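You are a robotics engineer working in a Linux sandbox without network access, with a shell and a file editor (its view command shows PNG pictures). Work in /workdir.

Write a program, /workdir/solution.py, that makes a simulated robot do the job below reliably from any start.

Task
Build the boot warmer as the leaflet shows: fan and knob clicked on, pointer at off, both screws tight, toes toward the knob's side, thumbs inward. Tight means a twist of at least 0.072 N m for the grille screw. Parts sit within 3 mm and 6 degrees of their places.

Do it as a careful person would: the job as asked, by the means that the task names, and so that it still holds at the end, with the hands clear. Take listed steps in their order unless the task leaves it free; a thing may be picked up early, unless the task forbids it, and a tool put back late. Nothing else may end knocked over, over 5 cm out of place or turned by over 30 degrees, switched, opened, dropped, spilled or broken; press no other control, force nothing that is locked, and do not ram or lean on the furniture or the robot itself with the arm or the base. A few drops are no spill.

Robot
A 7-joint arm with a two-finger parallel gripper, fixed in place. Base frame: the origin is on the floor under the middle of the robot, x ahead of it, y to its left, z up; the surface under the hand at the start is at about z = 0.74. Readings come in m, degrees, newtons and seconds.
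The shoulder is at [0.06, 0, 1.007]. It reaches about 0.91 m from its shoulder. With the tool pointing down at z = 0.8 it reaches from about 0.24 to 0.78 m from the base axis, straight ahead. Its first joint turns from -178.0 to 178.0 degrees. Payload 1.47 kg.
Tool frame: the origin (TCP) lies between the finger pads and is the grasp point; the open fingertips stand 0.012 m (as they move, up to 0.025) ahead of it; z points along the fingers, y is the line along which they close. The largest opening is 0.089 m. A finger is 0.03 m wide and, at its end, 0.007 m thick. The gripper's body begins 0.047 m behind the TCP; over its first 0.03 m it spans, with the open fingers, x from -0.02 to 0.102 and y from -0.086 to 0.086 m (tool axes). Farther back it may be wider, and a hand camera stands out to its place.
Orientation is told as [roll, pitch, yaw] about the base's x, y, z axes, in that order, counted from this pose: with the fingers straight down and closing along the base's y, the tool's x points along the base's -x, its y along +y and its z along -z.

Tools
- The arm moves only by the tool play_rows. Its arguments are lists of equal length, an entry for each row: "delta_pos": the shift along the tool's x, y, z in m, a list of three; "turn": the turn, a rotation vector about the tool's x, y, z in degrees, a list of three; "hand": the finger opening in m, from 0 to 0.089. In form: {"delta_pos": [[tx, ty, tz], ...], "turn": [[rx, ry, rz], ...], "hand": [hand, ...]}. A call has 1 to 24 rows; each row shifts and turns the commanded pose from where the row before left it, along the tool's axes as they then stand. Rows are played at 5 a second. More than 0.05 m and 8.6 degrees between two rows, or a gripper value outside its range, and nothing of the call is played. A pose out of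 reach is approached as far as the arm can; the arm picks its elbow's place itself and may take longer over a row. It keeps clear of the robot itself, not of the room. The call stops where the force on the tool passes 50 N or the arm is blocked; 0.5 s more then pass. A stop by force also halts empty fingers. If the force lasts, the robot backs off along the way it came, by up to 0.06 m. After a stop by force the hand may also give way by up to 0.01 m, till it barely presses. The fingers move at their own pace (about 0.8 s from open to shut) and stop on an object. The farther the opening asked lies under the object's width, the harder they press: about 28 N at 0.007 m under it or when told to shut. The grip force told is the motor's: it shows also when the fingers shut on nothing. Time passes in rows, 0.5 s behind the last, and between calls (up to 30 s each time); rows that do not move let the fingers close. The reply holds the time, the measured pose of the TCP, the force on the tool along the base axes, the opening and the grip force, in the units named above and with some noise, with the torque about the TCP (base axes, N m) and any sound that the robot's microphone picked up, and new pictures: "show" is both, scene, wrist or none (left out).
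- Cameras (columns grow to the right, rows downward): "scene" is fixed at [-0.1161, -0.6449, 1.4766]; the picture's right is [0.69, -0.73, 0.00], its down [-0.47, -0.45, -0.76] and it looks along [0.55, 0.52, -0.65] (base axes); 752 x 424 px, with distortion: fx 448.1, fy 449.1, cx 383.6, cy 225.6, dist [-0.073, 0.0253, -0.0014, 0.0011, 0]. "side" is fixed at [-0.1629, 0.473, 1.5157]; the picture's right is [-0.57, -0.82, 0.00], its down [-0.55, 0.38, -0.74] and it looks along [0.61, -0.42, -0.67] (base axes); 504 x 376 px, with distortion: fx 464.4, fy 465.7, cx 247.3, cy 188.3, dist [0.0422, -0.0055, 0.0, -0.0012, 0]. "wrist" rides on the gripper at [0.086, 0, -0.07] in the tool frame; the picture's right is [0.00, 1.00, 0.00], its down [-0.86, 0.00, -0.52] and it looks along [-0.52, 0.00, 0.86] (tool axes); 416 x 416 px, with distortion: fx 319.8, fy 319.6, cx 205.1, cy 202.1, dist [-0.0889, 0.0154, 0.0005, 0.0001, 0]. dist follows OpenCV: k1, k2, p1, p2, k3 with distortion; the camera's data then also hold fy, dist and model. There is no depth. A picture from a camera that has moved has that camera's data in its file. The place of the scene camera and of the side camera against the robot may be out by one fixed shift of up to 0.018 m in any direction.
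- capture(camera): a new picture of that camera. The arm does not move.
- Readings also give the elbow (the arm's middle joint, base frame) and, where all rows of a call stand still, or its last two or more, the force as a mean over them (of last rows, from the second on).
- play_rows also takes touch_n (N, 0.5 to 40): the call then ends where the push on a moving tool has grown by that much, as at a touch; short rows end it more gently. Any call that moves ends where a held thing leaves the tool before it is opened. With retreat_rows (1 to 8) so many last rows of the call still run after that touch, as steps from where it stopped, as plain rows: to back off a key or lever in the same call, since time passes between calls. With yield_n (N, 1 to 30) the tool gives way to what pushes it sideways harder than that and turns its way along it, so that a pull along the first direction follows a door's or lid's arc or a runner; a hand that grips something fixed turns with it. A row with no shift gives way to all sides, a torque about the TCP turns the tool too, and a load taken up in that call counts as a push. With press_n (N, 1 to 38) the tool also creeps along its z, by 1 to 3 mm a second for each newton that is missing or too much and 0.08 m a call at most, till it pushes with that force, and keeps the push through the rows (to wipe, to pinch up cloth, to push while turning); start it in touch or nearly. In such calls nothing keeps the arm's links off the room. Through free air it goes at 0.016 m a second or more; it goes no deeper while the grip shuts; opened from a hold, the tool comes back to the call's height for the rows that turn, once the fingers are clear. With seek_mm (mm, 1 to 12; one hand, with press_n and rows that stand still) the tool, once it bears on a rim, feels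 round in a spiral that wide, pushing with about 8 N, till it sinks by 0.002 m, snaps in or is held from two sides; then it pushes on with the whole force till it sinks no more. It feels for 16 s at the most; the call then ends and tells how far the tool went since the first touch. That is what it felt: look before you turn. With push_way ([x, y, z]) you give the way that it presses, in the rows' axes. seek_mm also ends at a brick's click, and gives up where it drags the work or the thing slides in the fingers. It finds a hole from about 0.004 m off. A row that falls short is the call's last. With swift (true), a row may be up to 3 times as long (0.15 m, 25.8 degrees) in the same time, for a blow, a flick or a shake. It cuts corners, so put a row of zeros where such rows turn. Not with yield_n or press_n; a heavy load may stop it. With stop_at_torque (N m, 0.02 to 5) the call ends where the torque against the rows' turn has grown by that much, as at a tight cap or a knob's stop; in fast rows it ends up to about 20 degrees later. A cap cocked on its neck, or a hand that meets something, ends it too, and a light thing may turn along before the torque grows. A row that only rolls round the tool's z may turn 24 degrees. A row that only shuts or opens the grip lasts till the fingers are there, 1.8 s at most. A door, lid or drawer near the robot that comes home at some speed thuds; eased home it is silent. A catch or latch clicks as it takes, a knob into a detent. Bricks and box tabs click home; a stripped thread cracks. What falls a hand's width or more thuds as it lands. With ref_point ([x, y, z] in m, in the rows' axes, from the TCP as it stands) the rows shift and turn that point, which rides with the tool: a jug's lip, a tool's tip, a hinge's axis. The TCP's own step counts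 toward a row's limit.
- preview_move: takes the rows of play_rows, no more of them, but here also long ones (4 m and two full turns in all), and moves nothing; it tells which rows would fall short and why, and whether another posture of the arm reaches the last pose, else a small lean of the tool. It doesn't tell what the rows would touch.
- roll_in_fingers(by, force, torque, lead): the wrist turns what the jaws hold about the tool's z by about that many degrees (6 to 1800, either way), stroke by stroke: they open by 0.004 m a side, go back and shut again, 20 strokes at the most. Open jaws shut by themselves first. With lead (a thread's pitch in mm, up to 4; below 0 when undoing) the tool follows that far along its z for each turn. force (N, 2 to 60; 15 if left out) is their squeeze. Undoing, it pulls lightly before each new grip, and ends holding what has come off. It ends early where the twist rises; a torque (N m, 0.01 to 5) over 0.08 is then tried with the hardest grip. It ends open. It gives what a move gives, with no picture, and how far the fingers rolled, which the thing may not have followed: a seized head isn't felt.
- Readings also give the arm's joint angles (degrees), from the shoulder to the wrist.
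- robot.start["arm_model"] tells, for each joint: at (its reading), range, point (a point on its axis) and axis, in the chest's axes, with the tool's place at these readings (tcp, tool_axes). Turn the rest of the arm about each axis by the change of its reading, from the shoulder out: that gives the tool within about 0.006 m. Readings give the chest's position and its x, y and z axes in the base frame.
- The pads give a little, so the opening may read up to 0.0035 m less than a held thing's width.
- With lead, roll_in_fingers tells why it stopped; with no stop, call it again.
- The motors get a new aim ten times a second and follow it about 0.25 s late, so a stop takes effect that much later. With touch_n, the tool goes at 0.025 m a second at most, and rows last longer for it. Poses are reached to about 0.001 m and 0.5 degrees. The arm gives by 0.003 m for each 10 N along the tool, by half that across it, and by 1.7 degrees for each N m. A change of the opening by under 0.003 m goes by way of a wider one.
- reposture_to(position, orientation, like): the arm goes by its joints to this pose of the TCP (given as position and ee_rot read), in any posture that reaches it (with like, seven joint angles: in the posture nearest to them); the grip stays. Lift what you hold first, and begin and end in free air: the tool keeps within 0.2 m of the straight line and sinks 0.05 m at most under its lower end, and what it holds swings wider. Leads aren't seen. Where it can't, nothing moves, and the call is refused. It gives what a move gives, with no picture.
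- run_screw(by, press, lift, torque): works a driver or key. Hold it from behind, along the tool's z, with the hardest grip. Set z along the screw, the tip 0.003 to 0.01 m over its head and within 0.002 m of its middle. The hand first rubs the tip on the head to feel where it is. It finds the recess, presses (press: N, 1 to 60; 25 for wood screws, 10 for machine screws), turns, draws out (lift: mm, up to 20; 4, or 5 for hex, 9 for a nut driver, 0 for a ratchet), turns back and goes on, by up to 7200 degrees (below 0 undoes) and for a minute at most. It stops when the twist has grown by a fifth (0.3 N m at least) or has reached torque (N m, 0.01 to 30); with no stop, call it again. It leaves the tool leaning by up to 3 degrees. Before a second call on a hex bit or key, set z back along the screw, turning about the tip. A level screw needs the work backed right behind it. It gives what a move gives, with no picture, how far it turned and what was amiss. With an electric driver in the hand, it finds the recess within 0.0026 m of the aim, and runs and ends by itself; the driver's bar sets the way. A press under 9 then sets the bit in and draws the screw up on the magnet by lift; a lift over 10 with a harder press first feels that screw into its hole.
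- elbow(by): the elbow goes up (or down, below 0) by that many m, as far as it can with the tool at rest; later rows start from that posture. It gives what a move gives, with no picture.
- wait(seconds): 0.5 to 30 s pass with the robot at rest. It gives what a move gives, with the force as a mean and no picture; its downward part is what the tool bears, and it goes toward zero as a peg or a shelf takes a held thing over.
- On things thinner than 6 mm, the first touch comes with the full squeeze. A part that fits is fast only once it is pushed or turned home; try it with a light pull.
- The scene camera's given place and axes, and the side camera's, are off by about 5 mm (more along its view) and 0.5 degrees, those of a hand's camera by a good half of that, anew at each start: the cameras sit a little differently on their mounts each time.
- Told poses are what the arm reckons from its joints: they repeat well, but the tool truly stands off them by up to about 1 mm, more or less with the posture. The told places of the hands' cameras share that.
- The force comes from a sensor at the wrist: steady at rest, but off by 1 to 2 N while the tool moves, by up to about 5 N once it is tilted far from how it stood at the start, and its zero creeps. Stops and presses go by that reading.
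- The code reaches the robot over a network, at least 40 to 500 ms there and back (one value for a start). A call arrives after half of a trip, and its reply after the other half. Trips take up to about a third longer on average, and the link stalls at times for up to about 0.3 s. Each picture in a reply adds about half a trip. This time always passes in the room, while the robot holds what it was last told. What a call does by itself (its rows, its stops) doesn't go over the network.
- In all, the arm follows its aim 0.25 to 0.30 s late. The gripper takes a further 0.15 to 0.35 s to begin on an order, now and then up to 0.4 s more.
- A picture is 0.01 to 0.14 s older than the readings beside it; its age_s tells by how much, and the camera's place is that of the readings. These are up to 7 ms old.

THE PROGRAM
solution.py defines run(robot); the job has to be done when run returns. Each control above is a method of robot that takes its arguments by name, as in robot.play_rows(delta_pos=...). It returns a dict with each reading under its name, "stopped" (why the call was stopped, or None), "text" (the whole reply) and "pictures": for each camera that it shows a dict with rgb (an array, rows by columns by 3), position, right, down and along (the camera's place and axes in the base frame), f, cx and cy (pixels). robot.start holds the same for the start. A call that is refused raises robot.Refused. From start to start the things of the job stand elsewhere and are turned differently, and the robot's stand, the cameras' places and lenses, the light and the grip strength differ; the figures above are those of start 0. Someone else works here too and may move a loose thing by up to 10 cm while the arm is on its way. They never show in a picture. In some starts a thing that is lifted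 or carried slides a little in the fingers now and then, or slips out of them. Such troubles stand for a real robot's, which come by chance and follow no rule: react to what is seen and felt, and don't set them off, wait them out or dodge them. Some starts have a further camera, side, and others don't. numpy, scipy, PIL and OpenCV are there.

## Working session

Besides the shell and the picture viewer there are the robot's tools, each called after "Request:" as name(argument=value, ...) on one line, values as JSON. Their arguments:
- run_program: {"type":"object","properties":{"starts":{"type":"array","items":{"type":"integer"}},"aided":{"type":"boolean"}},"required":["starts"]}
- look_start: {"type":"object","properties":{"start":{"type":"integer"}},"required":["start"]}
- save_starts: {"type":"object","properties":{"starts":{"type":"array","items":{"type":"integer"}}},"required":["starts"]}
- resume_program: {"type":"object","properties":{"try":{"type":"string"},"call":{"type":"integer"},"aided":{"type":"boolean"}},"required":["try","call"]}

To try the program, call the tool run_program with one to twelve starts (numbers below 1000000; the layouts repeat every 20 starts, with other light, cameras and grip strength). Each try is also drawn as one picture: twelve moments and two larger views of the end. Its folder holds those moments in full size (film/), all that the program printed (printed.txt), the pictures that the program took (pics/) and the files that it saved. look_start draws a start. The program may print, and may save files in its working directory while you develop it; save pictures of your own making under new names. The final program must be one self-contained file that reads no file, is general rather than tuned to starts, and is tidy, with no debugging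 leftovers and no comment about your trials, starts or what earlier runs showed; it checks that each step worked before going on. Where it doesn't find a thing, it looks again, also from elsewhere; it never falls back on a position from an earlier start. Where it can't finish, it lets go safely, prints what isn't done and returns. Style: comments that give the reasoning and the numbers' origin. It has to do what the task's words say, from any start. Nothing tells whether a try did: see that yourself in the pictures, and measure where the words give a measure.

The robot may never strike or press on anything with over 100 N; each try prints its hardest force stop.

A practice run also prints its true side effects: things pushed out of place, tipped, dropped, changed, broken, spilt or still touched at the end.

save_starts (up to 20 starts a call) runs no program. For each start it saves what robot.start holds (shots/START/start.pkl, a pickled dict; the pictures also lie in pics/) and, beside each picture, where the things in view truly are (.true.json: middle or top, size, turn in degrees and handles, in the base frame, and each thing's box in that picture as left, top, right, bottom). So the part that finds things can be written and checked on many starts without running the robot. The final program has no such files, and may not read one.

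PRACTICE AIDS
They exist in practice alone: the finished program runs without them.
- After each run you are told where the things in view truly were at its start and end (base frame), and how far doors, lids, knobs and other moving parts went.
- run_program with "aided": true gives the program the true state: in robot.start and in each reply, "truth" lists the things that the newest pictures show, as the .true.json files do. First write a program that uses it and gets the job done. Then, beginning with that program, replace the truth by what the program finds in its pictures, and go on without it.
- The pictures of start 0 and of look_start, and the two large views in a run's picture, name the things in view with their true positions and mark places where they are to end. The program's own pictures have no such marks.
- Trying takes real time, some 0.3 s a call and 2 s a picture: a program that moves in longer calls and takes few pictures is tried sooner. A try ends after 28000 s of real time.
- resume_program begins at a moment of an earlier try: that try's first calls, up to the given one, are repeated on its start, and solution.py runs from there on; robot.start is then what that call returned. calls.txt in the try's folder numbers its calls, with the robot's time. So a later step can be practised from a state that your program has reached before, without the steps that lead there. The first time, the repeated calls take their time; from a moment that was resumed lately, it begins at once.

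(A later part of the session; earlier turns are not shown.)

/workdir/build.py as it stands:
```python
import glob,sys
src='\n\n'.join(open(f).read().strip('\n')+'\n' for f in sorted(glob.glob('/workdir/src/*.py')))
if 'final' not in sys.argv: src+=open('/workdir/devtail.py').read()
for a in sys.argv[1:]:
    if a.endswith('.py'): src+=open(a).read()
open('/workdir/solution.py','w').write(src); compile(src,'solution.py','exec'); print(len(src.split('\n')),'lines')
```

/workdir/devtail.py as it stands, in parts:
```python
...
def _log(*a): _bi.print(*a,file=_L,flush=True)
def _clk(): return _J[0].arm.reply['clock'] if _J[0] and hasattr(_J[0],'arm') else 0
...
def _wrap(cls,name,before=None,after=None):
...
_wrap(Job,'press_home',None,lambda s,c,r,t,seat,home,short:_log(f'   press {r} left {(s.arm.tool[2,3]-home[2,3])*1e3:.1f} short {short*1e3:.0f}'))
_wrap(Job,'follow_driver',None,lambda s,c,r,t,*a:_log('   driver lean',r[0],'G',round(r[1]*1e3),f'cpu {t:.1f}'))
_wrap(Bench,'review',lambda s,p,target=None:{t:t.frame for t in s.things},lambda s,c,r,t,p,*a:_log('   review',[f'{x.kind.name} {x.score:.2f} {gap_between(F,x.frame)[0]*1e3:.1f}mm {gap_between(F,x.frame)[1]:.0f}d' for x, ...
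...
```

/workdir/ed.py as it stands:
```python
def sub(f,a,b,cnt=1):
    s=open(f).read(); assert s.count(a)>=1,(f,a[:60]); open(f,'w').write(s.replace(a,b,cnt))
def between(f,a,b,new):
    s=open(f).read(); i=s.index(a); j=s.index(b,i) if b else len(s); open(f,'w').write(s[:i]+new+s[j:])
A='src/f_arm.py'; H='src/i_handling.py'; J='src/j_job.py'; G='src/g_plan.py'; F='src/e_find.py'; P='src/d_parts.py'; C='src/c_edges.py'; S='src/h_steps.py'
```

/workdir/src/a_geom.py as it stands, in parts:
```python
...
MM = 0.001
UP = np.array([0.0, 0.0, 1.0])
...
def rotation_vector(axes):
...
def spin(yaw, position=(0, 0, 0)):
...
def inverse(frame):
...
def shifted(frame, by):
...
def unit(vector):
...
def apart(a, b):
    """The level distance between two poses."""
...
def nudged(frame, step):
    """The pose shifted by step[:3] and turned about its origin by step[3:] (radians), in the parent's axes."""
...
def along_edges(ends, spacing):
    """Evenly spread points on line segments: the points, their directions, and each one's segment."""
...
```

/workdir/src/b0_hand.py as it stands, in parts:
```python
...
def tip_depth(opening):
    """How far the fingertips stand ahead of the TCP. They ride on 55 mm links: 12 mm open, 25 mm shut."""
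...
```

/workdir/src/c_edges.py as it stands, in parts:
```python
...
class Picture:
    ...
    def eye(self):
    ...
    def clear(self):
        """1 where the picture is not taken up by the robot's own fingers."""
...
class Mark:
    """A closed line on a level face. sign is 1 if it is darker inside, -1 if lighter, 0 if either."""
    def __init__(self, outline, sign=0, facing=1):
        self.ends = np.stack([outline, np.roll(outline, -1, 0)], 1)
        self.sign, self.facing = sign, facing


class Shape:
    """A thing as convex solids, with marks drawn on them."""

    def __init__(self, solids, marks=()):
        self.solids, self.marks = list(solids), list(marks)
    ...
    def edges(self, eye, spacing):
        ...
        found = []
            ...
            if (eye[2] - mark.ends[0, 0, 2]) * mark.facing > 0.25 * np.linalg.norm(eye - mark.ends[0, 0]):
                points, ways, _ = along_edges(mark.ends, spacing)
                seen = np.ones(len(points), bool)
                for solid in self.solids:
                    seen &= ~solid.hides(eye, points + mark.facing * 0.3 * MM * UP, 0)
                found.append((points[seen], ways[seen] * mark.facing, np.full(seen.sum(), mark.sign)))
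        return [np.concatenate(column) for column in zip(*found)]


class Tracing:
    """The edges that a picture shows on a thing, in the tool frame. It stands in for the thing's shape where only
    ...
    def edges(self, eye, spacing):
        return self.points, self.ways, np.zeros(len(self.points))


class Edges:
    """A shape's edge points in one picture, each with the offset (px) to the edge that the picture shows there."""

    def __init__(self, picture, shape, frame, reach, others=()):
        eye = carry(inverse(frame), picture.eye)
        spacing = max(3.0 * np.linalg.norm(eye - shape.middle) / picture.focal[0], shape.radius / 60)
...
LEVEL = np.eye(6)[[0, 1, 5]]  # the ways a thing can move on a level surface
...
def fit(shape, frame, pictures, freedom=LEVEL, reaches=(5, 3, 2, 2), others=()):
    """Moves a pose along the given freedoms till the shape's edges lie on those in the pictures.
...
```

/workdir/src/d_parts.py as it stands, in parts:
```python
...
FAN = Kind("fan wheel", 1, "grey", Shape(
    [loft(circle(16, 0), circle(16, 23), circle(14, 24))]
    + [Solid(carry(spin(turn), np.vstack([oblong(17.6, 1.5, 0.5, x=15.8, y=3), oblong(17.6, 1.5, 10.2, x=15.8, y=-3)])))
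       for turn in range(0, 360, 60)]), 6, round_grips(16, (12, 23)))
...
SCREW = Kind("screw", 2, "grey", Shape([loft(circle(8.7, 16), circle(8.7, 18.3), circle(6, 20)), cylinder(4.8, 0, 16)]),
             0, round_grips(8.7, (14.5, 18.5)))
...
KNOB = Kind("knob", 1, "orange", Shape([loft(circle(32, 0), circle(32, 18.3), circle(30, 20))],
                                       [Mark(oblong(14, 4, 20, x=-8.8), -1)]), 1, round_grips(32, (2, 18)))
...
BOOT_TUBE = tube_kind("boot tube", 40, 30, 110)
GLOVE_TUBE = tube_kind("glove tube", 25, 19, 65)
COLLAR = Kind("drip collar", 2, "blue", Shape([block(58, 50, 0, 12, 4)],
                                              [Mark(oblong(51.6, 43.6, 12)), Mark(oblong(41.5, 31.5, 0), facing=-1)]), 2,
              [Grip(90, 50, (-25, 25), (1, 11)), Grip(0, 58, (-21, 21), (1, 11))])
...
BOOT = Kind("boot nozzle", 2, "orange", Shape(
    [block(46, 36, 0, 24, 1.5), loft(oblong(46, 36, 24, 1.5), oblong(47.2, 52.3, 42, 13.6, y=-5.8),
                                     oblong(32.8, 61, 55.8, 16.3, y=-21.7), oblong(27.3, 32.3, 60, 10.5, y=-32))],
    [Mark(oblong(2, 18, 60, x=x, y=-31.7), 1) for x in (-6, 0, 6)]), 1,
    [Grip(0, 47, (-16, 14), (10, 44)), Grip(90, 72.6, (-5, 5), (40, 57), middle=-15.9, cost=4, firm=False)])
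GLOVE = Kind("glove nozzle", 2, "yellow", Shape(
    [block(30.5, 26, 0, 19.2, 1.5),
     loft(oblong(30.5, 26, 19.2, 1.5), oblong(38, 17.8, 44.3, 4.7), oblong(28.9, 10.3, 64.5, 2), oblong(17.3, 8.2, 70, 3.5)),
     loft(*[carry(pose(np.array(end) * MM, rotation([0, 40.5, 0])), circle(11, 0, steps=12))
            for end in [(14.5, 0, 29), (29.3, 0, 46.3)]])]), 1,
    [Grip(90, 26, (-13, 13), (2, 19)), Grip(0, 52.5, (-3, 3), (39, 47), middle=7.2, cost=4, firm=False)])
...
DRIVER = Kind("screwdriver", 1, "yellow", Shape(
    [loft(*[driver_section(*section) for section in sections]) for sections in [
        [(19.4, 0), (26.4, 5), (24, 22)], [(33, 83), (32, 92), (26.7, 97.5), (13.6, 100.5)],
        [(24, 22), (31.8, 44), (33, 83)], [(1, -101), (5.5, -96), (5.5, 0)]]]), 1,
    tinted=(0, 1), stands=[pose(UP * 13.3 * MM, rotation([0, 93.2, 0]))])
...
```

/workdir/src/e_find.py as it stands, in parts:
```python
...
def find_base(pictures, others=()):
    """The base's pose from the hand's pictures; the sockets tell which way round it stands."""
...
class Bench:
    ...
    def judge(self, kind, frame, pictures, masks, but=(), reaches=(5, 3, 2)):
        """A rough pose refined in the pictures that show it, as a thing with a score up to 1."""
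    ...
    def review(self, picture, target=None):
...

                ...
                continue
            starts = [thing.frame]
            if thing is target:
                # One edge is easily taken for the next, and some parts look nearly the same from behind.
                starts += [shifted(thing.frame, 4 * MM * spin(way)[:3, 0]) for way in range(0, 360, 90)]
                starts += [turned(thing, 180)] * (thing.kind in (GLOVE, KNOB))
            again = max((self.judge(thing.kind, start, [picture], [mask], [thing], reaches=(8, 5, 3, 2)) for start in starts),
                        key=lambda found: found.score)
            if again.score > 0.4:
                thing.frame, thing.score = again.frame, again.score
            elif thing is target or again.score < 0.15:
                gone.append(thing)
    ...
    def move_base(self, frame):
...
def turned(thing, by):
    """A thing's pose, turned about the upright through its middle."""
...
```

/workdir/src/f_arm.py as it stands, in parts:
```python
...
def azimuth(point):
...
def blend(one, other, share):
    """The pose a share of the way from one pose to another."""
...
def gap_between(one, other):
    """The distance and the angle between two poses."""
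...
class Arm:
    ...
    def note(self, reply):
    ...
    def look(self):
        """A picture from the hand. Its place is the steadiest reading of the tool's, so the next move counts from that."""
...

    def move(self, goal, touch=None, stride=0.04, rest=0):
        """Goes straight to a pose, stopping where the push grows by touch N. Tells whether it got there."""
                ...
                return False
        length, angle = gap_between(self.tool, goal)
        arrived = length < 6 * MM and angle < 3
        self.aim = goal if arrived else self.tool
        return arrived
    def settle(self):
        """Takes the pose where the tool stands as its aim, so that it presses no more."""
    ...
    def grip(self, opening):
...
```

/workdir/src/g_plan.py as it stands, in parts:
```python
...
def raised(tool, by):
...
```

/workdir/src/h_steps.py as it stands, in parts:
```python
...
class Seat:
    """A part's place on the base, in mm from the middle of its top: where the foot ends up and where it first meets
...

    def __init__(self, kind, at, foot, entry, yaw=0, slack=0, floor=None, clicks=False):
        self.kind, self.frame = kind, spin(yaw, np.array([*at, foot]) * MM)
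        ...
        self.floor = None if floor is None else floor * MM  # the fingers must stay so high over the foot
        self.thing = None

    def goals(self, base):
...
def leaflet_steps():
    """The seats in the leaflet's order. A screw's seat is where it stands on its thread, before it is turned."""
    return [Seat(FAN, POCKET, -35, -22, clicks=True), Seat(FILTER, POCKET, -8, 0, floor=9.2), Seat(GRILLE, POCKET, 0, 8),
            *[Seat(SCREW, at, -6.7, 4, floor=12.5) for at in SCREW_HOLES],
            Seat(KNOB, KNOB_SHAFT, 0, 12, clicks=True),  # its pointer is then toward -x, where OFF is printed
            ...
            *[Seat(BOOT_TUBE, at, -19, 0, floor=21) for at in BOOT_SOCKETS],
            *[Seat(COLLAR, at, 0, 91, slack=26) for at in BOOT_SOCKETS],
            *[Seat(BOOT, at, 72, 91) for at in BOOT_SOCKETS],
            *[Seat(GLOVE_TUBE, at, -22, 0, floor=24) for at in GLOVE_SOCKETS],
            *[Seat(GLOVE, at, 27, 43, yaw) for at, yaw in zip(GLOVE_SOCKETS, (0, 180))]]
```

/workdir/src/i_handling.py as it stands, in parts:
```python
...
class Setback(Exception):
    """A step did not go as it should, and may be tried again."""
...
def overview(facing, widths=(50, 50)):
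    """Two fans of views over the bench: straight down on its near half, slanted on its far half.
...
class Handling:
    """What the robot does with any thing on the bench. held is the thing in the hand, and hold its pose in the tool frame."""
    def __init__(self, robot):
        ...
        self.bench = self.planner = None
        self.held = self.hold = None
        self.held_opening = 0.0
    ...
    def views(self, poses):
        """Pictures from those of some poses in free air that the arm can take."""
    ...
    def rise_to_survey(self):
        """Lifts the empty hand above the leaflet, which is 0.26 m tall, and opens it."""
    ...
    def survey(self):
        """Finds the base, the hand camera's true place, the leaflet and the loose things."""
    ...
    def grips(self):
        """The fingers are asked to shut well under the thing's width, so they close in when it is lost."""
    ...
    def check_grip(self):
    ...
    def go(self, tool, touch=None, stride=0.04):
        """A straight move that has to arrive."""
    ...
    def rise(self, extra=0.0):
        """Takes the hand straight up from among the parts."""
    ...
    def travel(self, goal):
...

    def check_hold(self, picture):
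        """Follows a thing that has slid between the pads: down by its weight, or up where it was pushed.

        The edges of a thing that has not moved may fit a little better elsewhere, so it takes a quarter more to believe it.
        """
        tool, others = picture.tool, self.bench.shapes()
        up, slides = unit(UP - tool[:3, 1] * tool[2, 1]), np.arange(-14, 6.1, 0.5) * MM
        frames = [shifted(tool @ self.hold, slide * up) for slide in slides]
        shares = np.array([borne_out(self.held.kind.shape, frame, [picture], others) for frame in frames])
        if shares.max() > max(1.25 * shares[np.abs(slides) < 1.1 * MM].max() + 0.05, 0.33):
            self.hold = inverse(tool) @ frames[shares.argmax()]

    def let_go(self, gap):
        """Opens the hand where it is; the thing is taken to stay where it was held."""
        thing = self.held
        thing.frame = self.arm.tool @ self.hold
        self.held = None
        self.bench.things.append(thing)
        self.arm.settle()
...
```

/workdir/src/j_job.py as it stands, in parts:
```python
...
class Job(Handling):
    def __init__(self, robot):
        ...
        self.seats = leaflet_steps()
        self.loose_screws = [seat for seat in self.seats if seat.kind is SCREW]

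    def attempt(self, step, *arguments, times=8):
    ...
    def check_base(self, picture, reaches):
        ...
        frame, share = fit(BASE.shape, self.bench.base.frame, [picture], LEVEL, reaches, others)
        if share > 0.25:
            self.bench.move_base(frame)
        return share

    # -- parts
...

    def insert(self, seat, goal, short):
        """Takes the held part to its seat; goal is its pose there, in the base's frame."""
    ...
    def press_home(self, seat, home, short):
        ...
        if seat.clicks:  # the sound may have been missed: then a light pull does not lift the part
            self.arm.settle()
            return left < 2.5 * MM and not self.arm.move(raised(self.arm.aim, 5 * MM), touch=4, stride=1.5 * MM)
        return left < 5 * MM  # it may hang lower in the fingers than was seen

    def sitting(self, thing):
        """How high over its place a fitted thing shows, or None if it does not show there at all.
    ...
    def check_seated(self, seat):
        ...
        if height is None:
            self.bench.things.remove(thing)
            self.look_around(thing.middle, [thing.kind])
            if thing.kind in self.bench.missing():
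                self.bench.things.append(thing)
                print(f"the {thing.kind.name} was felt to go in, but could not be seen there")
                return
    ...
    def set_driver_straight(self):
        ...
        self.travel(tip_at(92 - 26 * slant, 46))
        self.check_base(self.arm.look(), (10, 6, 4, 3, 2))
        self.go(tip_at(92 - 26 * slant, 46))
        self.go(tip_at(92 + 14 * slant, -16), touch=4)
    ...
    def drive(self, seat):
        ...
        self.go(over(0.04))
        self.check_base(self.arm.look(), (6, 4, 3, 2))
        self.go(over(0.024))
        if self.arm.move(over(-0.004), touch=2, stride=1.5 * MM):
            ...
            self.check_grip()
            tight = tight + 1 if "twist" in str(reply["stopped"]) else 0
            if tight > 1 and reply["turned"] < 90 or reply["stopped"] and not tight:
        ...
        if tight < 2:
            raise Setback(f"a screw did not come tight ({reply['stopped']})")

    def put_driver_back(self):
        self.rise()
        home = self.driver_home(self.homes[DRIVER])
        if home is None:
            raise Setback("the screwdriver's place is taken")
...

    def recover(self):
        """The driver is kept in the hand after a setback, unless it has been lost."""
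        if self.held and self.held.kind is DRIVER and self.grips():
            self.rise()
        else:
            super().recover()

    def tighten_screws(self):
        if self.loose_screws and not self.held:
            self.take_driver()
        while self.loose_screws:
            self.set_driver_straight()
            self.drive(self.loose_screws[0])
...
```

```bash
cd /workdir && python3 - <<'E'
from ed import *
sub(C,'''        self.sign, self.facing = sign, facing
''','''        self.sign, self.facing = sign, facing
        self.middle, self.radius = outline.mean(0), np.linalg.norm(outline - outline.mean(0), axis=1).max()

    def edges(self, eye, spacing):
        points, ways, _ = along_edges(self.ends, spacing)
        return points, ways * self.facing, np.full(len(points), self.sign)
''')
sub(C,'''                points, ways, _ = along_edges(mark.ends, spacing)
''','''                points, ways, signs = mark.edges(eye, spacing)
''')
sub(C,"found.append((points[seen], ways[seen] * mark.facing, np.full(seen.sum(), mark.sign)))","found.append((points[seen], ways[seen], signs[seen]))")
sub(C,'''        return self.points, self.ways, np.zeros(len(self.points))
''','''        return self.points, self.ways, np.zeros(len(self.points))

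    def agreement(self, picture, frame):
        """The share of the edges that a picture bears out. Only those count that would show a slide between the pads."""
        edges = Edges(picture, self, frame, 2)
        agreed = np.minimum(2 * edges.weights, 1) * np.exp(-0.5 * (edges.offsets / 0.8) ** 2)
        return agreed @ np.abs(edges.normals[:, 1]) / max(np.abs(self.ways[:, 1]).sum(), 1)
''')
between(H,'    def check_hold(self','    def let_go','''    def check_hold(self, picture):
        """Follows a thing that has slid between the pads, down by its weight or up where it was pushed, and tilted in doing so."""
        tool, (tracing, gripped) = picture.tool, self.first_sight
        closing, pads = tool[:3, 1], (tip_depth(self.held_opening) - 8 * MM) * UP
        up = unit(UP - closing * closing[2])
        freedom = np.array([[*up, 0, 0, 0], [*np.cross(tool[:3, :3] @ pads, closing), *closing]])
        agreement = functools.partial(tracing.agreement, picture)
        starts = [tool @ self.hold @ inverse(gripped)]
        unmoved = agreement(starts[0])
        if unmoved < 0.45:
            starts += sorted((nudged(tool, np.array([slide * MM, np.radians(tilt)]) @ freedom)
                              for slide in np.arange(-12, 5, 1.5) for tilt in range(-10, 11, 2)), key=agreement)[-3:]
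        best = max((fit(tracing, start, [picture], freedom, (3, 2, 2))[0] for start in starts), key=agreement)
        # A screw's edges are partly reflections, which move by themselves, so it takes more to believe them.
        if agreement(best) > max((1.7 if self.held.kind is SCREW else 1.15) * unmoved + 0.03, 0.25):
            self.hold = inverse(tool) @ best @ gripped

''')
sub(H,'''        self.bench.things.remove(thing)
        self.handled.add(thing.kind)
''','''        self.bench.things.remove(thing)
        self.handled.add(thing.kind)
        picture = self.arm.look()
        self.first_sight = Tracing(picture, thing.kind.shape, picture.tool @ self.hold), self.hold
''')
sub(H,'self.held = self.hold = None','self.held = self.hold = self.first_sight = None')
between(J,'    def insert(self','    def sitting(self','''    def find_mouth(self, seat, picture):
        """How far the mate's opening lies from its due place: the grille and the tubes have about 1.5 mm of play."""
        if seat.mouth:
            due, held = self.bench.base.frame @ seat.frame, [(self.held.kind.shape, picture.tool @ self.hold)]
            found, share = fit(seat.mouth, due, [picture], LEVEL[:2], (4, 3, 2), held)
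            if share > 0.6 and apart(found, due) < 2.5 * MM:
                return found[:3, 3] - due[:3, 3]
        return np.zeros(3)

    def insert(self, seat, goal, short):
        """Takes the held part to its seat; goal is its pose there, in the base's frame."""
        def tool(above, offset=(0, 0, 0)):
            frame = self.bench.base.frame @ goal
            across = unit((frame @ inverse(self.hold))[:3, 1] * [1, 1, 0])
            by = MM * (offset[0] * np.cross(across, UP) + offset[1] * across) + above * UP
            return shifted(frame, by) @ spin(offset[2]) @ inverse(self.hold)

        self.travel(tool(seat.depth + 0.012))
        picture = self.arm.look()
        self.check_hold(picture)
        self.check_base(picture, (10, 6, 4, 3, 2))
        mouth = self.find_mouth(seat, picture)
        self.go(tool(seat.depth + 0.014))
        for offset in np.array(RETRIES) * (0.6 if seat.kind is SCREW else 1):
            picture = self.arm.look()
            self.check_hold(picture)
            self.check_base(picture, (4, 3, 2))
            rim = shifted(tool(seat.depth, offset), mouth)
            if self.enter(seat, rim) and self.press_home(seat, tool(0, offset), short):
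                return
            self.go(raised(self.arm.aim, rim[2, 3] + 0.011 - self.arm.aim[2, 3]), stride=0.01)
        raise Setback(f"the {seat.kind.name} did not go in")

    def enter(self, seat, rim):
        """Lowers the part a little way past its mate's rim. Tells whether it got past.

        The joints stick by up to 1 mm, so the way down is in steps that each make up for the last one's error.
        At 5 mm a second, the arm's lag adds only 4 N to a touch, which does not yet tilt the part in the fingers.
        """
        for above in (8, 5, 2.5):
            self.go(raised(rim, above * MM))
            self.arm.aim = self.arm.tool
        entered = any(self.arm.move(raised(rim, -2.5 * MM), touch=force, stride=MM) for force in seat.forces[:2])
        self.check_grip()
        return entered

    def press_home(self, seat, home, short):
        """Pushes the part down by touch, with more force where it rubs or has to click. Tells whether it went in."""
        if seat.mouth:  # the part takes its loose mate along to where both belong
            self.arm.move(raised(home, self.arm.aim[2, 3] - home[2, 3]), touch=3, stride=MM)
        self.arm.heard = ""
        for force in seat.forces:
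            self.arm.move(raised(home, short or -(2 + force / 3) * MM), touch=force, stride=(1 if seat.kind is SCREW else 3.5) * MM)
            self.check_grip()
            left = self.arm.tool[2, 3] - home[2, 3] - short
            if "snap" in self.arm.heard if seat.clicks else left < 1.5 * MM:
                break
            if force > 3 and left > seat.depth - short - 4 * MM:
                return False
        self.arm.settle()
        if seat.clicks:  # where the sound was missed, a light pull does not lift the part
            return "snap" in self.arm.heard or left < 2.5 * MM and not self.arm.move(raised(self.arm.aim, 5 * MM), touch=4, stride=MM)
        if seat.kind is SCREW and left < 4 * MM:  # a screw that has tipped over comes as low, but does not resist sideways
            there = self.arm.aim
            caught = not self.arm.move(shifted(there, 4 * MM * self.bench.base.frame[:3, 0]), touch=1.5, stride=0.6 * MM)
            self.go(there)
            return caught
        return left < 4 * MM  # the part may hang lower in the fingers than was seen

''')
sub(H,'''        self.arm.settle()
        self.arm.grip(self.held_opening + 2 * gap)''','''        self.arm.settle()
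        self.arm.grip(self.held_opening + 2 * gap)''')
sub(S,'clicks=False):','clicks=False, mouth=None):')
sub(S,'''        self.thing = None
''','''        self.mouth = None if mouth is None else Mark(mouth(entry - foot), 1)  # the dark opening of a mate that has play
        self.forces = (1.5, 2) if kind is SCREW else (3, 7, 12, 20)  # N; a screw, held by its round head, tips easily
        self.thing = None
''')
sub(S,'Seat(SCREW, at, -6.7, 4, floor=12.5)','Seat(SCREW, at, -6.7, 4, floor=12.5, mouth=functools.partial(circle, 6.2))')
sub(S,'Seat(COLLAR, at, 0, 91, slack=26)','Seat(COLLAR, at, 0, 91, slack=26, mouth=wide)')
sub(S,'Seat(BOOT, at, 72, 91)','Seat(BOOT, at, 72, 91, mouth=wide)')
sub(S,'Seat(GLOVE, at, 27, 43, yaw)','Seat(GLOVE, at, 27, 43, yaw, mouth=narrow)')
sub(S,'''    return [Seat(FAN''','''    wide, narrow = functools.partial(oblong, 33.2, 23.2), functools.partial(oblong, 18.2, 12.2)
    return [Seat(FAN''')
sub(A,'''        length, angle = gap_between(self.tool, goal)
        arrived = length < 6 * MM and angle < 3
''','''        length, angle = gap_between(self.tool, goal)
        arrived = length < 6 * MM and angle < 3
''')
sub(F,'''            starts = [thing.frame]
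            if thing is target:
                # One edge is easily taken for the next, and some parts look nearly the same from behind.
                starts += [shifted(thing.frame, 4 * MM * spin(way)[:3, 0]) for way in range(0, 360, 90)]
                starts += [turned(thing, 180)] * (thing.kind in (GLOVE, KNOB))
            again = max((self.judge(thing.kind, start, [picture], [mask], [thing], reaches=(8, 5, 3, 2)) for start in starts),
                        key=lambda found: found.score)
''','''            # One edge is easily taken for the next, and some parts look nearly the same from behind.
            starts = [shifted(thing.frame, 4 * MM * spin(way)[:3, 0]) for way in range(0, 360, 90)]
            starts += [turned(thing, 180)] * (thing.kind in (GLOVE, KNOB))
            again = self.judge(thing.kind, thing.frame, [picture], [mask], [thing], reaches=(8, 5, 3, 2))
            for start in starts if thing is target or again.score < 0.4 else ():
                again = max(again, self.judge(thing.kind, start, [picture], [mask], [thing], reaches=(8, 5, 3, 2)),
                            key=lambda found: found.score)
''')
s=open('devtail.py').read()
s=s.replace("_wrap(Job,'follow_driver'","""_wrap(Job,'find_mouth',None,lambda s,c,r,t,seat,*a:seat.mouth and _log('   mouth',np.round(r*1e3,1).tolist()))
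_E=[]
_go0=Handling.go
def _go1(s,tool,*a,**k):
    _go0(s,tool,*a,**k)
    if s.held: _E.append(np.round(((s.arm.tool@s.hold)[:2,3]-(tool@s.hold)[:2,3])*1e3,1).tolist())
Handling.go=_go1
_wrap(Job,'enter',lambda *a:_E.clear(),lambda s,c,r,t,seat,rim:_log(f'   enter {r} at {(s.arm.tool[2,3]-rim[2,3])*1e3:.1f}',_E,np.round(((s.arm.tool@s.hold)[:2,3]-(rim@s.hold)[:2,3])*1e3,1).tolist()))
_wrap(Job,'follow_driver'""")
open('devtail.py','w').write(s)
E
grep -n "def settle" -A4 src/f_arm.py; grep -n "758\|^757" runs/034_start21/calls.txt | cut -c1-300; sed -n 756,758p runs/034_start21/calls.txt | cut -c1-400
```

```text
134:    def settle(self):
135-        """Takes the pose where the tool stands as its aim, so that it presses no more."""
136-        self.move(self.tool)
137-
138-    def grip(self, opening):
757:757 1418.3 s play_rows
758:758 1419.3 s play_rows
756 1416.6 s play_rows
757 1418.3 s play_rows
758 1419.3 s play_rows
```

```bash
cd /workdir && python3 - <<'E'
from ed import *
between(A,'    def move(self','    def settle','''    def play(self, rows, touch=None):
        self.note(self.robot.play_rows(delta_pos=[row[:3, 3].tolist() for row in rows],
                                       turn=[rotation_vector(row[:3, :3]).tolist() for row in rows],
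                                       hand=[float(self.hand)] * len(rows), **({"touch_n": touch} if touch else {})))
        self.heard += "".join(line for line in self.reply["text"].split("\\n") if line.startswith("heard"))

    def is_at(self, goal):
        length, angle = gap_between(self.tool, goal)
        return length < 6 * MM and angle < 3

    def move(self, goal, touch=None, stride=0.04, rest=0):
        """Goes straight to a pose, stopping where the push grows by touch N. Tells whether it got there."""
        start = self.aim
        length, angle = gap_between(start, goal)
        count = int(max(1, np.ceil(length / stride), np.ceil(angle / 8)))
        poses = [blend(start, goal, min(row / count, 1)) for row in range(count + rest + 1)]
        steps = [inverse(before) @ after for before, after in zip(poses, poses[1:])]
        for first in range(0, len(steps), 24):
            self.play(steps[first:first + 24], touch)
            if self.reply["stopped"]:
                self.aim = self.tool
                if "on the row's line" in self.reply["text"] and length > MM:
                    share = (self.tool[:3, 3] - start[:3, 3]) @ (goal[:3, 3] - start[:3, 3]) / length ** 2
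                    self.aim = blend(start, goal, share)
                return False
        if not self.is_at(goal):  # the arm may only be late
            self.play([np.eye(4)] * 4)
        self.aim = goal if self.is_at(goal) else self.tool
        return self.is_at(goal)

''')
sub(J,'''        if share > 0.25:
            self.bench.move_base(frame)
        return share
''','''        if share > 0.22:
            self.bench.move_base(frame)
        return share > 0.22

    def look_at_base(self):
        """A picture from above the base, which has to be there."""
        picture = self.arm.look()
        self.base_is_known = self.check_base(picture, (10, 6, 4, 3, 2))
        if not self.base_is_known:
            raise Setback("the base was not where it had been")
        return picture

    def find_base_again(self):
        self.rise_to_survey()
        pictures = self.views(overview(azimuth(self.bench.base.frame[:3, 3])))
        frame, share = find_base(pictures)
        if share < 0.22:
            raise Setback("the base was not found")
        self.bench.move_base(frame)
        self.base_is_known = True
''')
sub(J,'''        picture = self.arm.look()
        self.check_hold(picture)
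        self.check_base(picture, (10, 6, 4, 3, 2))
        mouth''','''        picture = self.look_at_base()
        self.check_hold(picture)
        mouth''')
sub(J,"        self.check_base(self.arm.look(), (10, 6, 4, 3, 2))\n","        self.look_at_base()\n")
sub(J,"        self.check_base(self.arm.look(), (6, 4, 3, 2))\n","        self.look_at_base()\n")
sub(J,'''        self.loose_screws = [seat''','''        self.base_is_known = True
        self.loose_screws = [seat''')
between(J,'    def recover(self):','    def tighten_screws','''    def recover(self):
        """The driver is kept in the hand after a setback, unless it has been lost or the base has to be looked for."""
        if self.held and self.held.kind is DRIVER and self.grips():
            self.rise()
            if not self.base_is_known:
                self.put_driver_back()
        else:
            super().recover()
        if not self.base_is_known:
            self.find_base_again()

''')
sub(J,'''            tight = tight + 1 if''','''            seat.turned += reply["turned"]
            tight = tight + 1 if''')
sub(J,'''            raise Setback(f"a screw did not come tight ({reply['stopped']})")
''','''            raise Setback(f"a screw did not come tight ({reply['stopped']})")
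        # The thread takes some six turns. A stop much sooner may be the bit wedged beside the head, so it has to repeat.
        if seat.turned < 1000:
            seat.turned = np.inf
            raise Setback("a screw came tight too soon")
''')
sub(S,'''        self.thing = None
''','''        self.thing, self.turned = None, 0.0
''')
E
cat > x_drop.py <<'E'

import random as _rd
_todo=[None]
_take=Handling.take
def _tk(self,way):
    _take(self,way)
    if _todo[0] is way.thing.kind:
        _todo[0]=None; self.rise()
        to=(self.bench.base.frame[:3,3]-self.arm.aim[:3,3])*[1,1,0]; d=np.linalg.norm(to)
        rng=np.random.default_rng(_N[0]); self.arm.move(shifted(self.arm.aim,unit(to)*max(0,d-0.25)*rng.random()))
        st=(unit(to)*0.035)@self.arm.aim[:3,:3]; op=min(0.089,self.held_opening+0.012)
        self.arm.note(self.robot.play_rows(delta_pos=[st.tolist()]*4,turn=[[0,0,0]]*4,hand=[op]*4)); self.arm.aim=self.arm.tool
        self.arm.grip(max(0,self.held_opening-0.009)); _log('   DROPPED',way.thing.kind.name); self.check_grip()
Handling.take=_tk
def _drv(self):
    if not self.held: self.take_driver()
    self.set_driver_straight(); self.put_driver_back()
def _build(self):
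    self.survey(); bad=[]
    for i,seat in enumerate(self.seats):
        if seat.kind is KNOB:
            _todo[0]=DRIVER
            try: self.attempt(_drv.__get__(self),times=4); self.attempt(self.tidy,times=4)
            except Setback as e: print('FAILED driver',e); self.give_up()
        if seat.kind in (COLLAR,BOOT,GLOVE) and not any(s.thing and s.kind is (GLOVE_TUBE if seat.kind is GLOVE else BOOT_TUBE) and apart(s.frame,seat.frame)<.01 for s in self.seats): continue
        _todo[0]=seat.kind
        try: self.attempt(self.fit_part,seat,times=4); print('fitted',seat.kind.name)
        except Setback as e:
            print('FAILED',seat.kind.name)
            try: self.recover()
            except Setback: pass
Job.build=_build
_print=print
def print(*a):
    if 'slipped' in str(a[0]) or 'not done' in str(a[0]): _log(f'[{_clk():.0f} #{_N[0]}] >>>',*a)
    else: _print(*a)
E
python3 build.py x_drop.py
```

```text
2291 lines
```

Request:
run_program(starts=[26,25,29,32], aided=true)

```text
start 26: the program ran to its end; ended at 1627 s after 916 calls; force stops 0; side effects: none; picture: runs/035_start26/film.png
truly, at the start (base frame, m): filter pad middle [0.332, -0.613, 0.748], turned -144.0 degrees; fan grille middle [0.562, -0.414, 0.752], turned -105.0 degrees; scent pod middle [0.309, -0.124, 0.758], turned -67.0 degrees; boot tube middle [0.452, 0.275, 0.795], turned -81.0 degrees; drip collar middle [0.312, 0.064, 0.746], turned 30.0 degrees; boot nozzle middle [0.662, -0.09, 0.77], turned 179.0 degrees; glove tube middle [0.531, 0.247, 0.772], turned 94.0 degrees; glove nozzle middle [0.505, -0.548, 0.775], turned -174.0 degrees; scent pod middle [0.292, 0.227, 0.758], turned 109.0 degrees; boot tube middle [0.43, 0.068, 0.795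], turned 85.0 degrees; drip collar middle [0.604, 0.107, 0.746], turned 98.0 degrees; boot nozzle middle [0.392, 0.192, 0.77], turned -107.0 degrees; glove tube middle [0.645, -0.004, 0.772], turned 67.0 degrees; glove nozzle middle [0.601, -0.527, 0.775], turned -57.0 degrees; fan wheel middle [0.498, -0.325, 0.752], turned 8.0 degrees; grille screw middle [0.309, -0.318, 0.75], turned -177.0 degrees
truly, at the end (base frame, m): filter pad middle [0.529, -0.15, 0.795], turned 90.0 degrees; fan grille middle [0.53, -0.15, 0.807], turned -90.0 degrees; scent pod middle [0.565, -0.058, 0.782], turned 91.0 degrees; boot tube middle [0.441, 0.098, 0.755], turned 121.0 degrees; drip collar middle [0.307, 0.07, 0.746], turned 33.0 degrees; boot nozzle middle [0.548, -0.059, 0.897], turned -90.0 degrees; glove tube middle [0.516, 0.068, 0.752], turned -56.0 degrees; glove nozzle middle [0.697, -0.347, 0.75], turned -5.0 degrees; scent pod middle [0.565, -0.242, 0.782], turned -89.0 degrees; boot tube middle [0.564, -0.058, 0.831], turned 90.0 degrees; drip collar middle [0.565, -0.058, 0.801], turned -90.0 degrees; boot nozzle middle [0.43, 0.095, 0.8], turned -118.0 degrees; glove tube middle [0.474, -0.058, 0.805], turned -90.0 degrees; glove nozzle middle [0.474, -0.063, 0.857], turned -90.0 degrees; fan wheel middle [0.432, -0.391, 0.754], turned -3.0 degrees; timer knob middle [0.537, -0.372, 0.755], turned -29.0 degrees
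144 setback: no way was found to take the fan wheel
144 setback: no way was found to take the fan wheel
144 setback: no way was found to take the fan wheel
144 FAILED fan wheel
459 setback: no way was found to take the screw
459 setback: no way was found to take the screw
459 setback: no way was found to take the screw
459 setback: no way was found to take the screw
459 FAILED screw
505 setback: the hand has no room at the screwdriver
505 setback: the hand has no room at the screwdriver
505 setback: the hand has no room at the screwdriver
505 FAILED driver too many setbacks
568 setback: the fingers did not close on the knob as they should
754 setback: the knob did not go in
788 setback: the fingers did not close on the knob as they should
788 FAILED knob
851 setback: the screw was not where it had been
1121 setback: no way was found to take the boot tube
1121 setback: no way was found to take the boot tube
1121 setback: no way was found to take the boot tube
1121 FAILED boot tube
1436 setback: the glove tube was not where it had been
1509 setback: the fingers did not close on the boot nozzle as they should
1533 setback: the screw was not where it had been
1533 FAILED glove tube

start 25: the program ran to its end; ended at 2084 s after 1372 calls; force stops 0; side effects: none; picture: runs/035_start25/film.png
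truly, at the start (base frame, m): filter pad middle [0.569, -0.297, 0.748], turned 1.0 degrees; fan grille middle [0.461, -0.312, 0.752], turned -96.0 degrees; scent pod middle [0.331, -0.253, 0.758], turned -24.0 degrees; boot tube middle [0.658, 0.135, 0.795], turned -40.0 degrees; drip collar middle [0.452, 0.121, 0.746], turned -102.0 degrees; boot nozzle middle [0.672, -0.101, 0.77], turned -166.0 degrees; glove tube middle [0.545, 0.126, 0.772], turned 55.0 degrees; glove nozzle middle [0.548, -0.639, 0.775], turned -38.0 degrees; scent pod middle [0.342, 0.057, 0.758], turned -60.0 degrees; boot tube middle [0.435, 0.38, 0.795], turned 176.0 degrees; drip collar middle [0.419, 0.247, 0.746], turned 67.0 degrees; boot nozzle middle [0.503, 0.229, 0.77], turned 180.0 degrees; glove tube middle [0.315, 0.154, 0.772], turned 29.0 degrees; glove nozzle middle [0.586, -0.494, 0.775], turned -24.0 degrees; fan wheel middle [0.342, -0.506, 0.752], turned 29.0 degrees; grille screw middle [0.621, -0.382, 0.75], turned -36.0 degrees
truly, at the end (base frame, m): filter pad middle [0.529, -0.101, 0.795], turned 180.0 degrees; fan grille middle [0.463, -0.316, 0.759], turned -10.0 degrees; scent pod middle [0.564, -0.008, 0.782], turned 90.0 degrees; boot tube middle [0.592, 0.081, 0.755], turned -83.0 degrees; drip collar middle [0.446, 0.121, 0.746], turned -100.0 degrees; boot nozzle middle [0.712, -0.156, 0.764], turned -91.0 degrees; glove tube middle [0.452, 0.071, 0.749], turned -85.0 degrees; glove nozzle middle [0.474, -0.015, 0.857], turned -90.0 degrees; scent pod middle [0.394, 0.055, 0.755], turned -156.0 degrees; boot tube middle [0.565, -0.008, 0.831], turned 90.0 degrees; drip collar middle [0.442, 0.12, 0.758], turned 84.0 degrees; boot nozzle middle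 [0.55, -0.008, 0.897], turned -90.0 degrees; glove tube middle [0.474, -0.009, 0.805], turned 90.0 degrees; glove nozzle middle [0.751, -0.443, 0.765], turned -6.0 degrees; fan wheel middle [0.443, -0.26, 0.752], turned 36.0 degrees; grille screw middle [0.663, -0.485, 0.75], turned 6.0 degrees
126 setback: no way was found to take the fan wheel
126 setback: no way was found to take the fan wheel
126 setback: no way was found to take the fan wheel
126 FAILED fan wheel
257 setback: a move fell short (stopped in row 3: the force on the tool changed by as much as was asked; the commanded pose now lies on the row's line, as far along as the tool got)
272 setback: a move fell short (stopped in row 3: the force on the tool changed by as much as was asked; the commanded pose now lies on the row's line, as far along as the tool got)
287 setback: a move fell short (stopped in row 3: the force on the tool changed by as much as was asked; the commanded pose now lies on the row's line, as far along as the tool got)
287 FAILED grille
346 setback: the screw was not where it had been
365 setback: the fingers did not close on the screw as they should
381 setback: the fingers did not close on the screw as they should
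381 FAILED screw
398 setback: the fingers did not close on the screw as they should
414 setback: the fingers did not close on the screw as they should
431 setback: the fingers did not close on the screw as they should
447 setback: the fingers did not close on the screw as they should
447 FAILED screw
599 setback: the knob needs another grasp
757 setback: the knob did not go in
931 setback: the knob did not go in
931 FAILED knob
964 setback: the fan wheel was not where it had been
980 setback: the fingers did not close on the scent pod as they should
1127 setback: the scent pod was not where it had been
1162 setback: no way was found to take the scent pod
1162 setback: no way was found to take the scent pod
1162 FAILED scent pod
1371 setback: the glove tube was not where it had been
1393 setback: a move fell short (stopped in row 2: the force on the tool changed by as much as was asked; the commanded pose now lies on the row's line, as far along as the tool got)
1412 setback: a move fell short (stopped in row 2: the force on the tool changed by as much as was asked; the commanded pose now lies on the row's line, as far along as the tool got)
1412 FAILED boot tube
1543 setback: a move fell short (None)
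1634 setback: the drip collar was not where it had been
1722 setback: a move fell short (None)
1722 FAILED drip collar
1968 setback: no way was found to take the glove tube
1968 setback: no way was found to take the glove tube
1968 setback: no way was found to take the glove tube
1968 FAILED glove tube

start 29: the program ran to its end; ended at 1964 s after 1437 calls; force stops 0; side effects: none; picture: runs/035_start29/film.png
truly, at the start (base frame, m): filter pad middle [0.436, -0.279, 0.748], turned -100.0 degrees; fan grille middle [0.602, -0.26, 0.752], turned 68.0 degrees; scent pod middle [0.665, 0.053, 0.758], turned -47.0 degrees; boot tube middle [0.565, 0.169, 0.795], turned -28.0 degrees; drip collar middle [0.367, 0.133, 0.746], turned 31.0 degrees; boot nozzle middle [0.417, 0.405, 0.77], turned 16.0 degrees; glove tube middle [0.496, 0.125, 0.772], turned -149.0 degrees; glove nozzle middle [0.506, -0.468, 0.775], turned 103.0 degrees; scent pod middle [0.407, 0.261, 0.758], turned -45.0 degrees; boot tube middle [0.532, 0.266, 0.795], turned 18.0 degrees; drip collar middle [0.317, 0.26, 0.746], turned 152.0 degrees; boot nozzle middle [0.689, 0.285, 0.77], turned -119.0 degrees; glove tube middle [0.47, 0.252, 0.772], turned 16.0 degrees; glove nozzle middle [0.657, -0.431, 0.775], turned 44.0 degrees; fan wheel middle [0.33, -0.249, 0.752], turned -90.0 degrees; grille screw middle [0.49, -0.354, 0.75], turned -39.0 degrees
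truly, at the end (base frame, m): filter pad middle [0.529, -0.05, 0.795], turned 90.0 degrees; fan grille middle [0.53, -0.051, 0.807], turned 90.0 degrees; scent pod middle [0.566, 0.042, 0.782], turned -90.0 degrees; boot tube middle [0.565, -0.142, 0.819], turned -90.0 degrees; drip collar middle [0.565, -0.142, 0.801], turned -90.0 degrees; boot nozzle middle [0.293, 0.392, 0.769], turned 81.0 degrees; glove tube middle [0.468, 0.104, 0.752], turned 121.0 degrees; glove nozzle middle [0.474, 0.036, 0.857], turned -90.0 degrees; scent pod middle [0.417, 0.212, 0.753], turned -134.0 degrees; boot tube middle [0.565, 0.042, 0.831], turned -90.0 degrees; drip collar middle [0.565, 0.042, 0.801], turned -90.0 degrees; boot nozzle middle [0.82, 0.192, 0.766], turned 77.0 degrees; glove tube middle [0.474, 0.042, 0.805], turned 90.0 degrees; glove nozzle middle [0.657, -0.431, 0.775], turned 44.0 degrees; fan wheel middle [0.529, -0.05, 0.772], turned -111.0 degrees; grille screw middle [0.468, -0.32, 0.743], turned -39.0 degrees
401 setback: the screw was not where it had been
420 setback: the screw was not where it had been
420 setback: no way was found to take the screw
420 setback: no way was found to take the screw
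420 FAILED screw
646 setback: no knob was found
688 setback: no knob was found
730 setback: no knob was found
730 FAILED knob
809 setback: a move fell short (stopped in row 2: the force on the tool changed by as much as was asked; the commanded pose now lies on the row's line, as far along as the tool got)
829 setback: the scent pod was not where it had been
840 setback: a move fell short (stopped in row 2: the force on the tool changed by as much as was asked; the commanded pose now lies on the row's line, as far along as the tool got)
852 setback: a move fell short (stopped in row 2: the force on the tool changed by as much as was asked; the commanded pose now lies on the row's line, as far along as the tool got)
852 FAILED scent pod
984 setback: the glove tube was not where it had been
1377 setback: the boot nozzle did not go in
1437 setback: the boot nozzle was not where it had been
1437 FAILED boot nozzle
1546 setback: the boot nozzle was not where it had been
1587 setback: the boot nozzle was not where it had been
1656 setback: the boot nozzle was not where it had been
1656 FAILED boot nozzle
1816 setback: the glove tube was not where it had been
1838 setback: the glove tube was not where it had been
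1855 setback: the glove tube was not where it had been
1855 FAILED glove tube

start 32: the simulator could not run this start; take another
```

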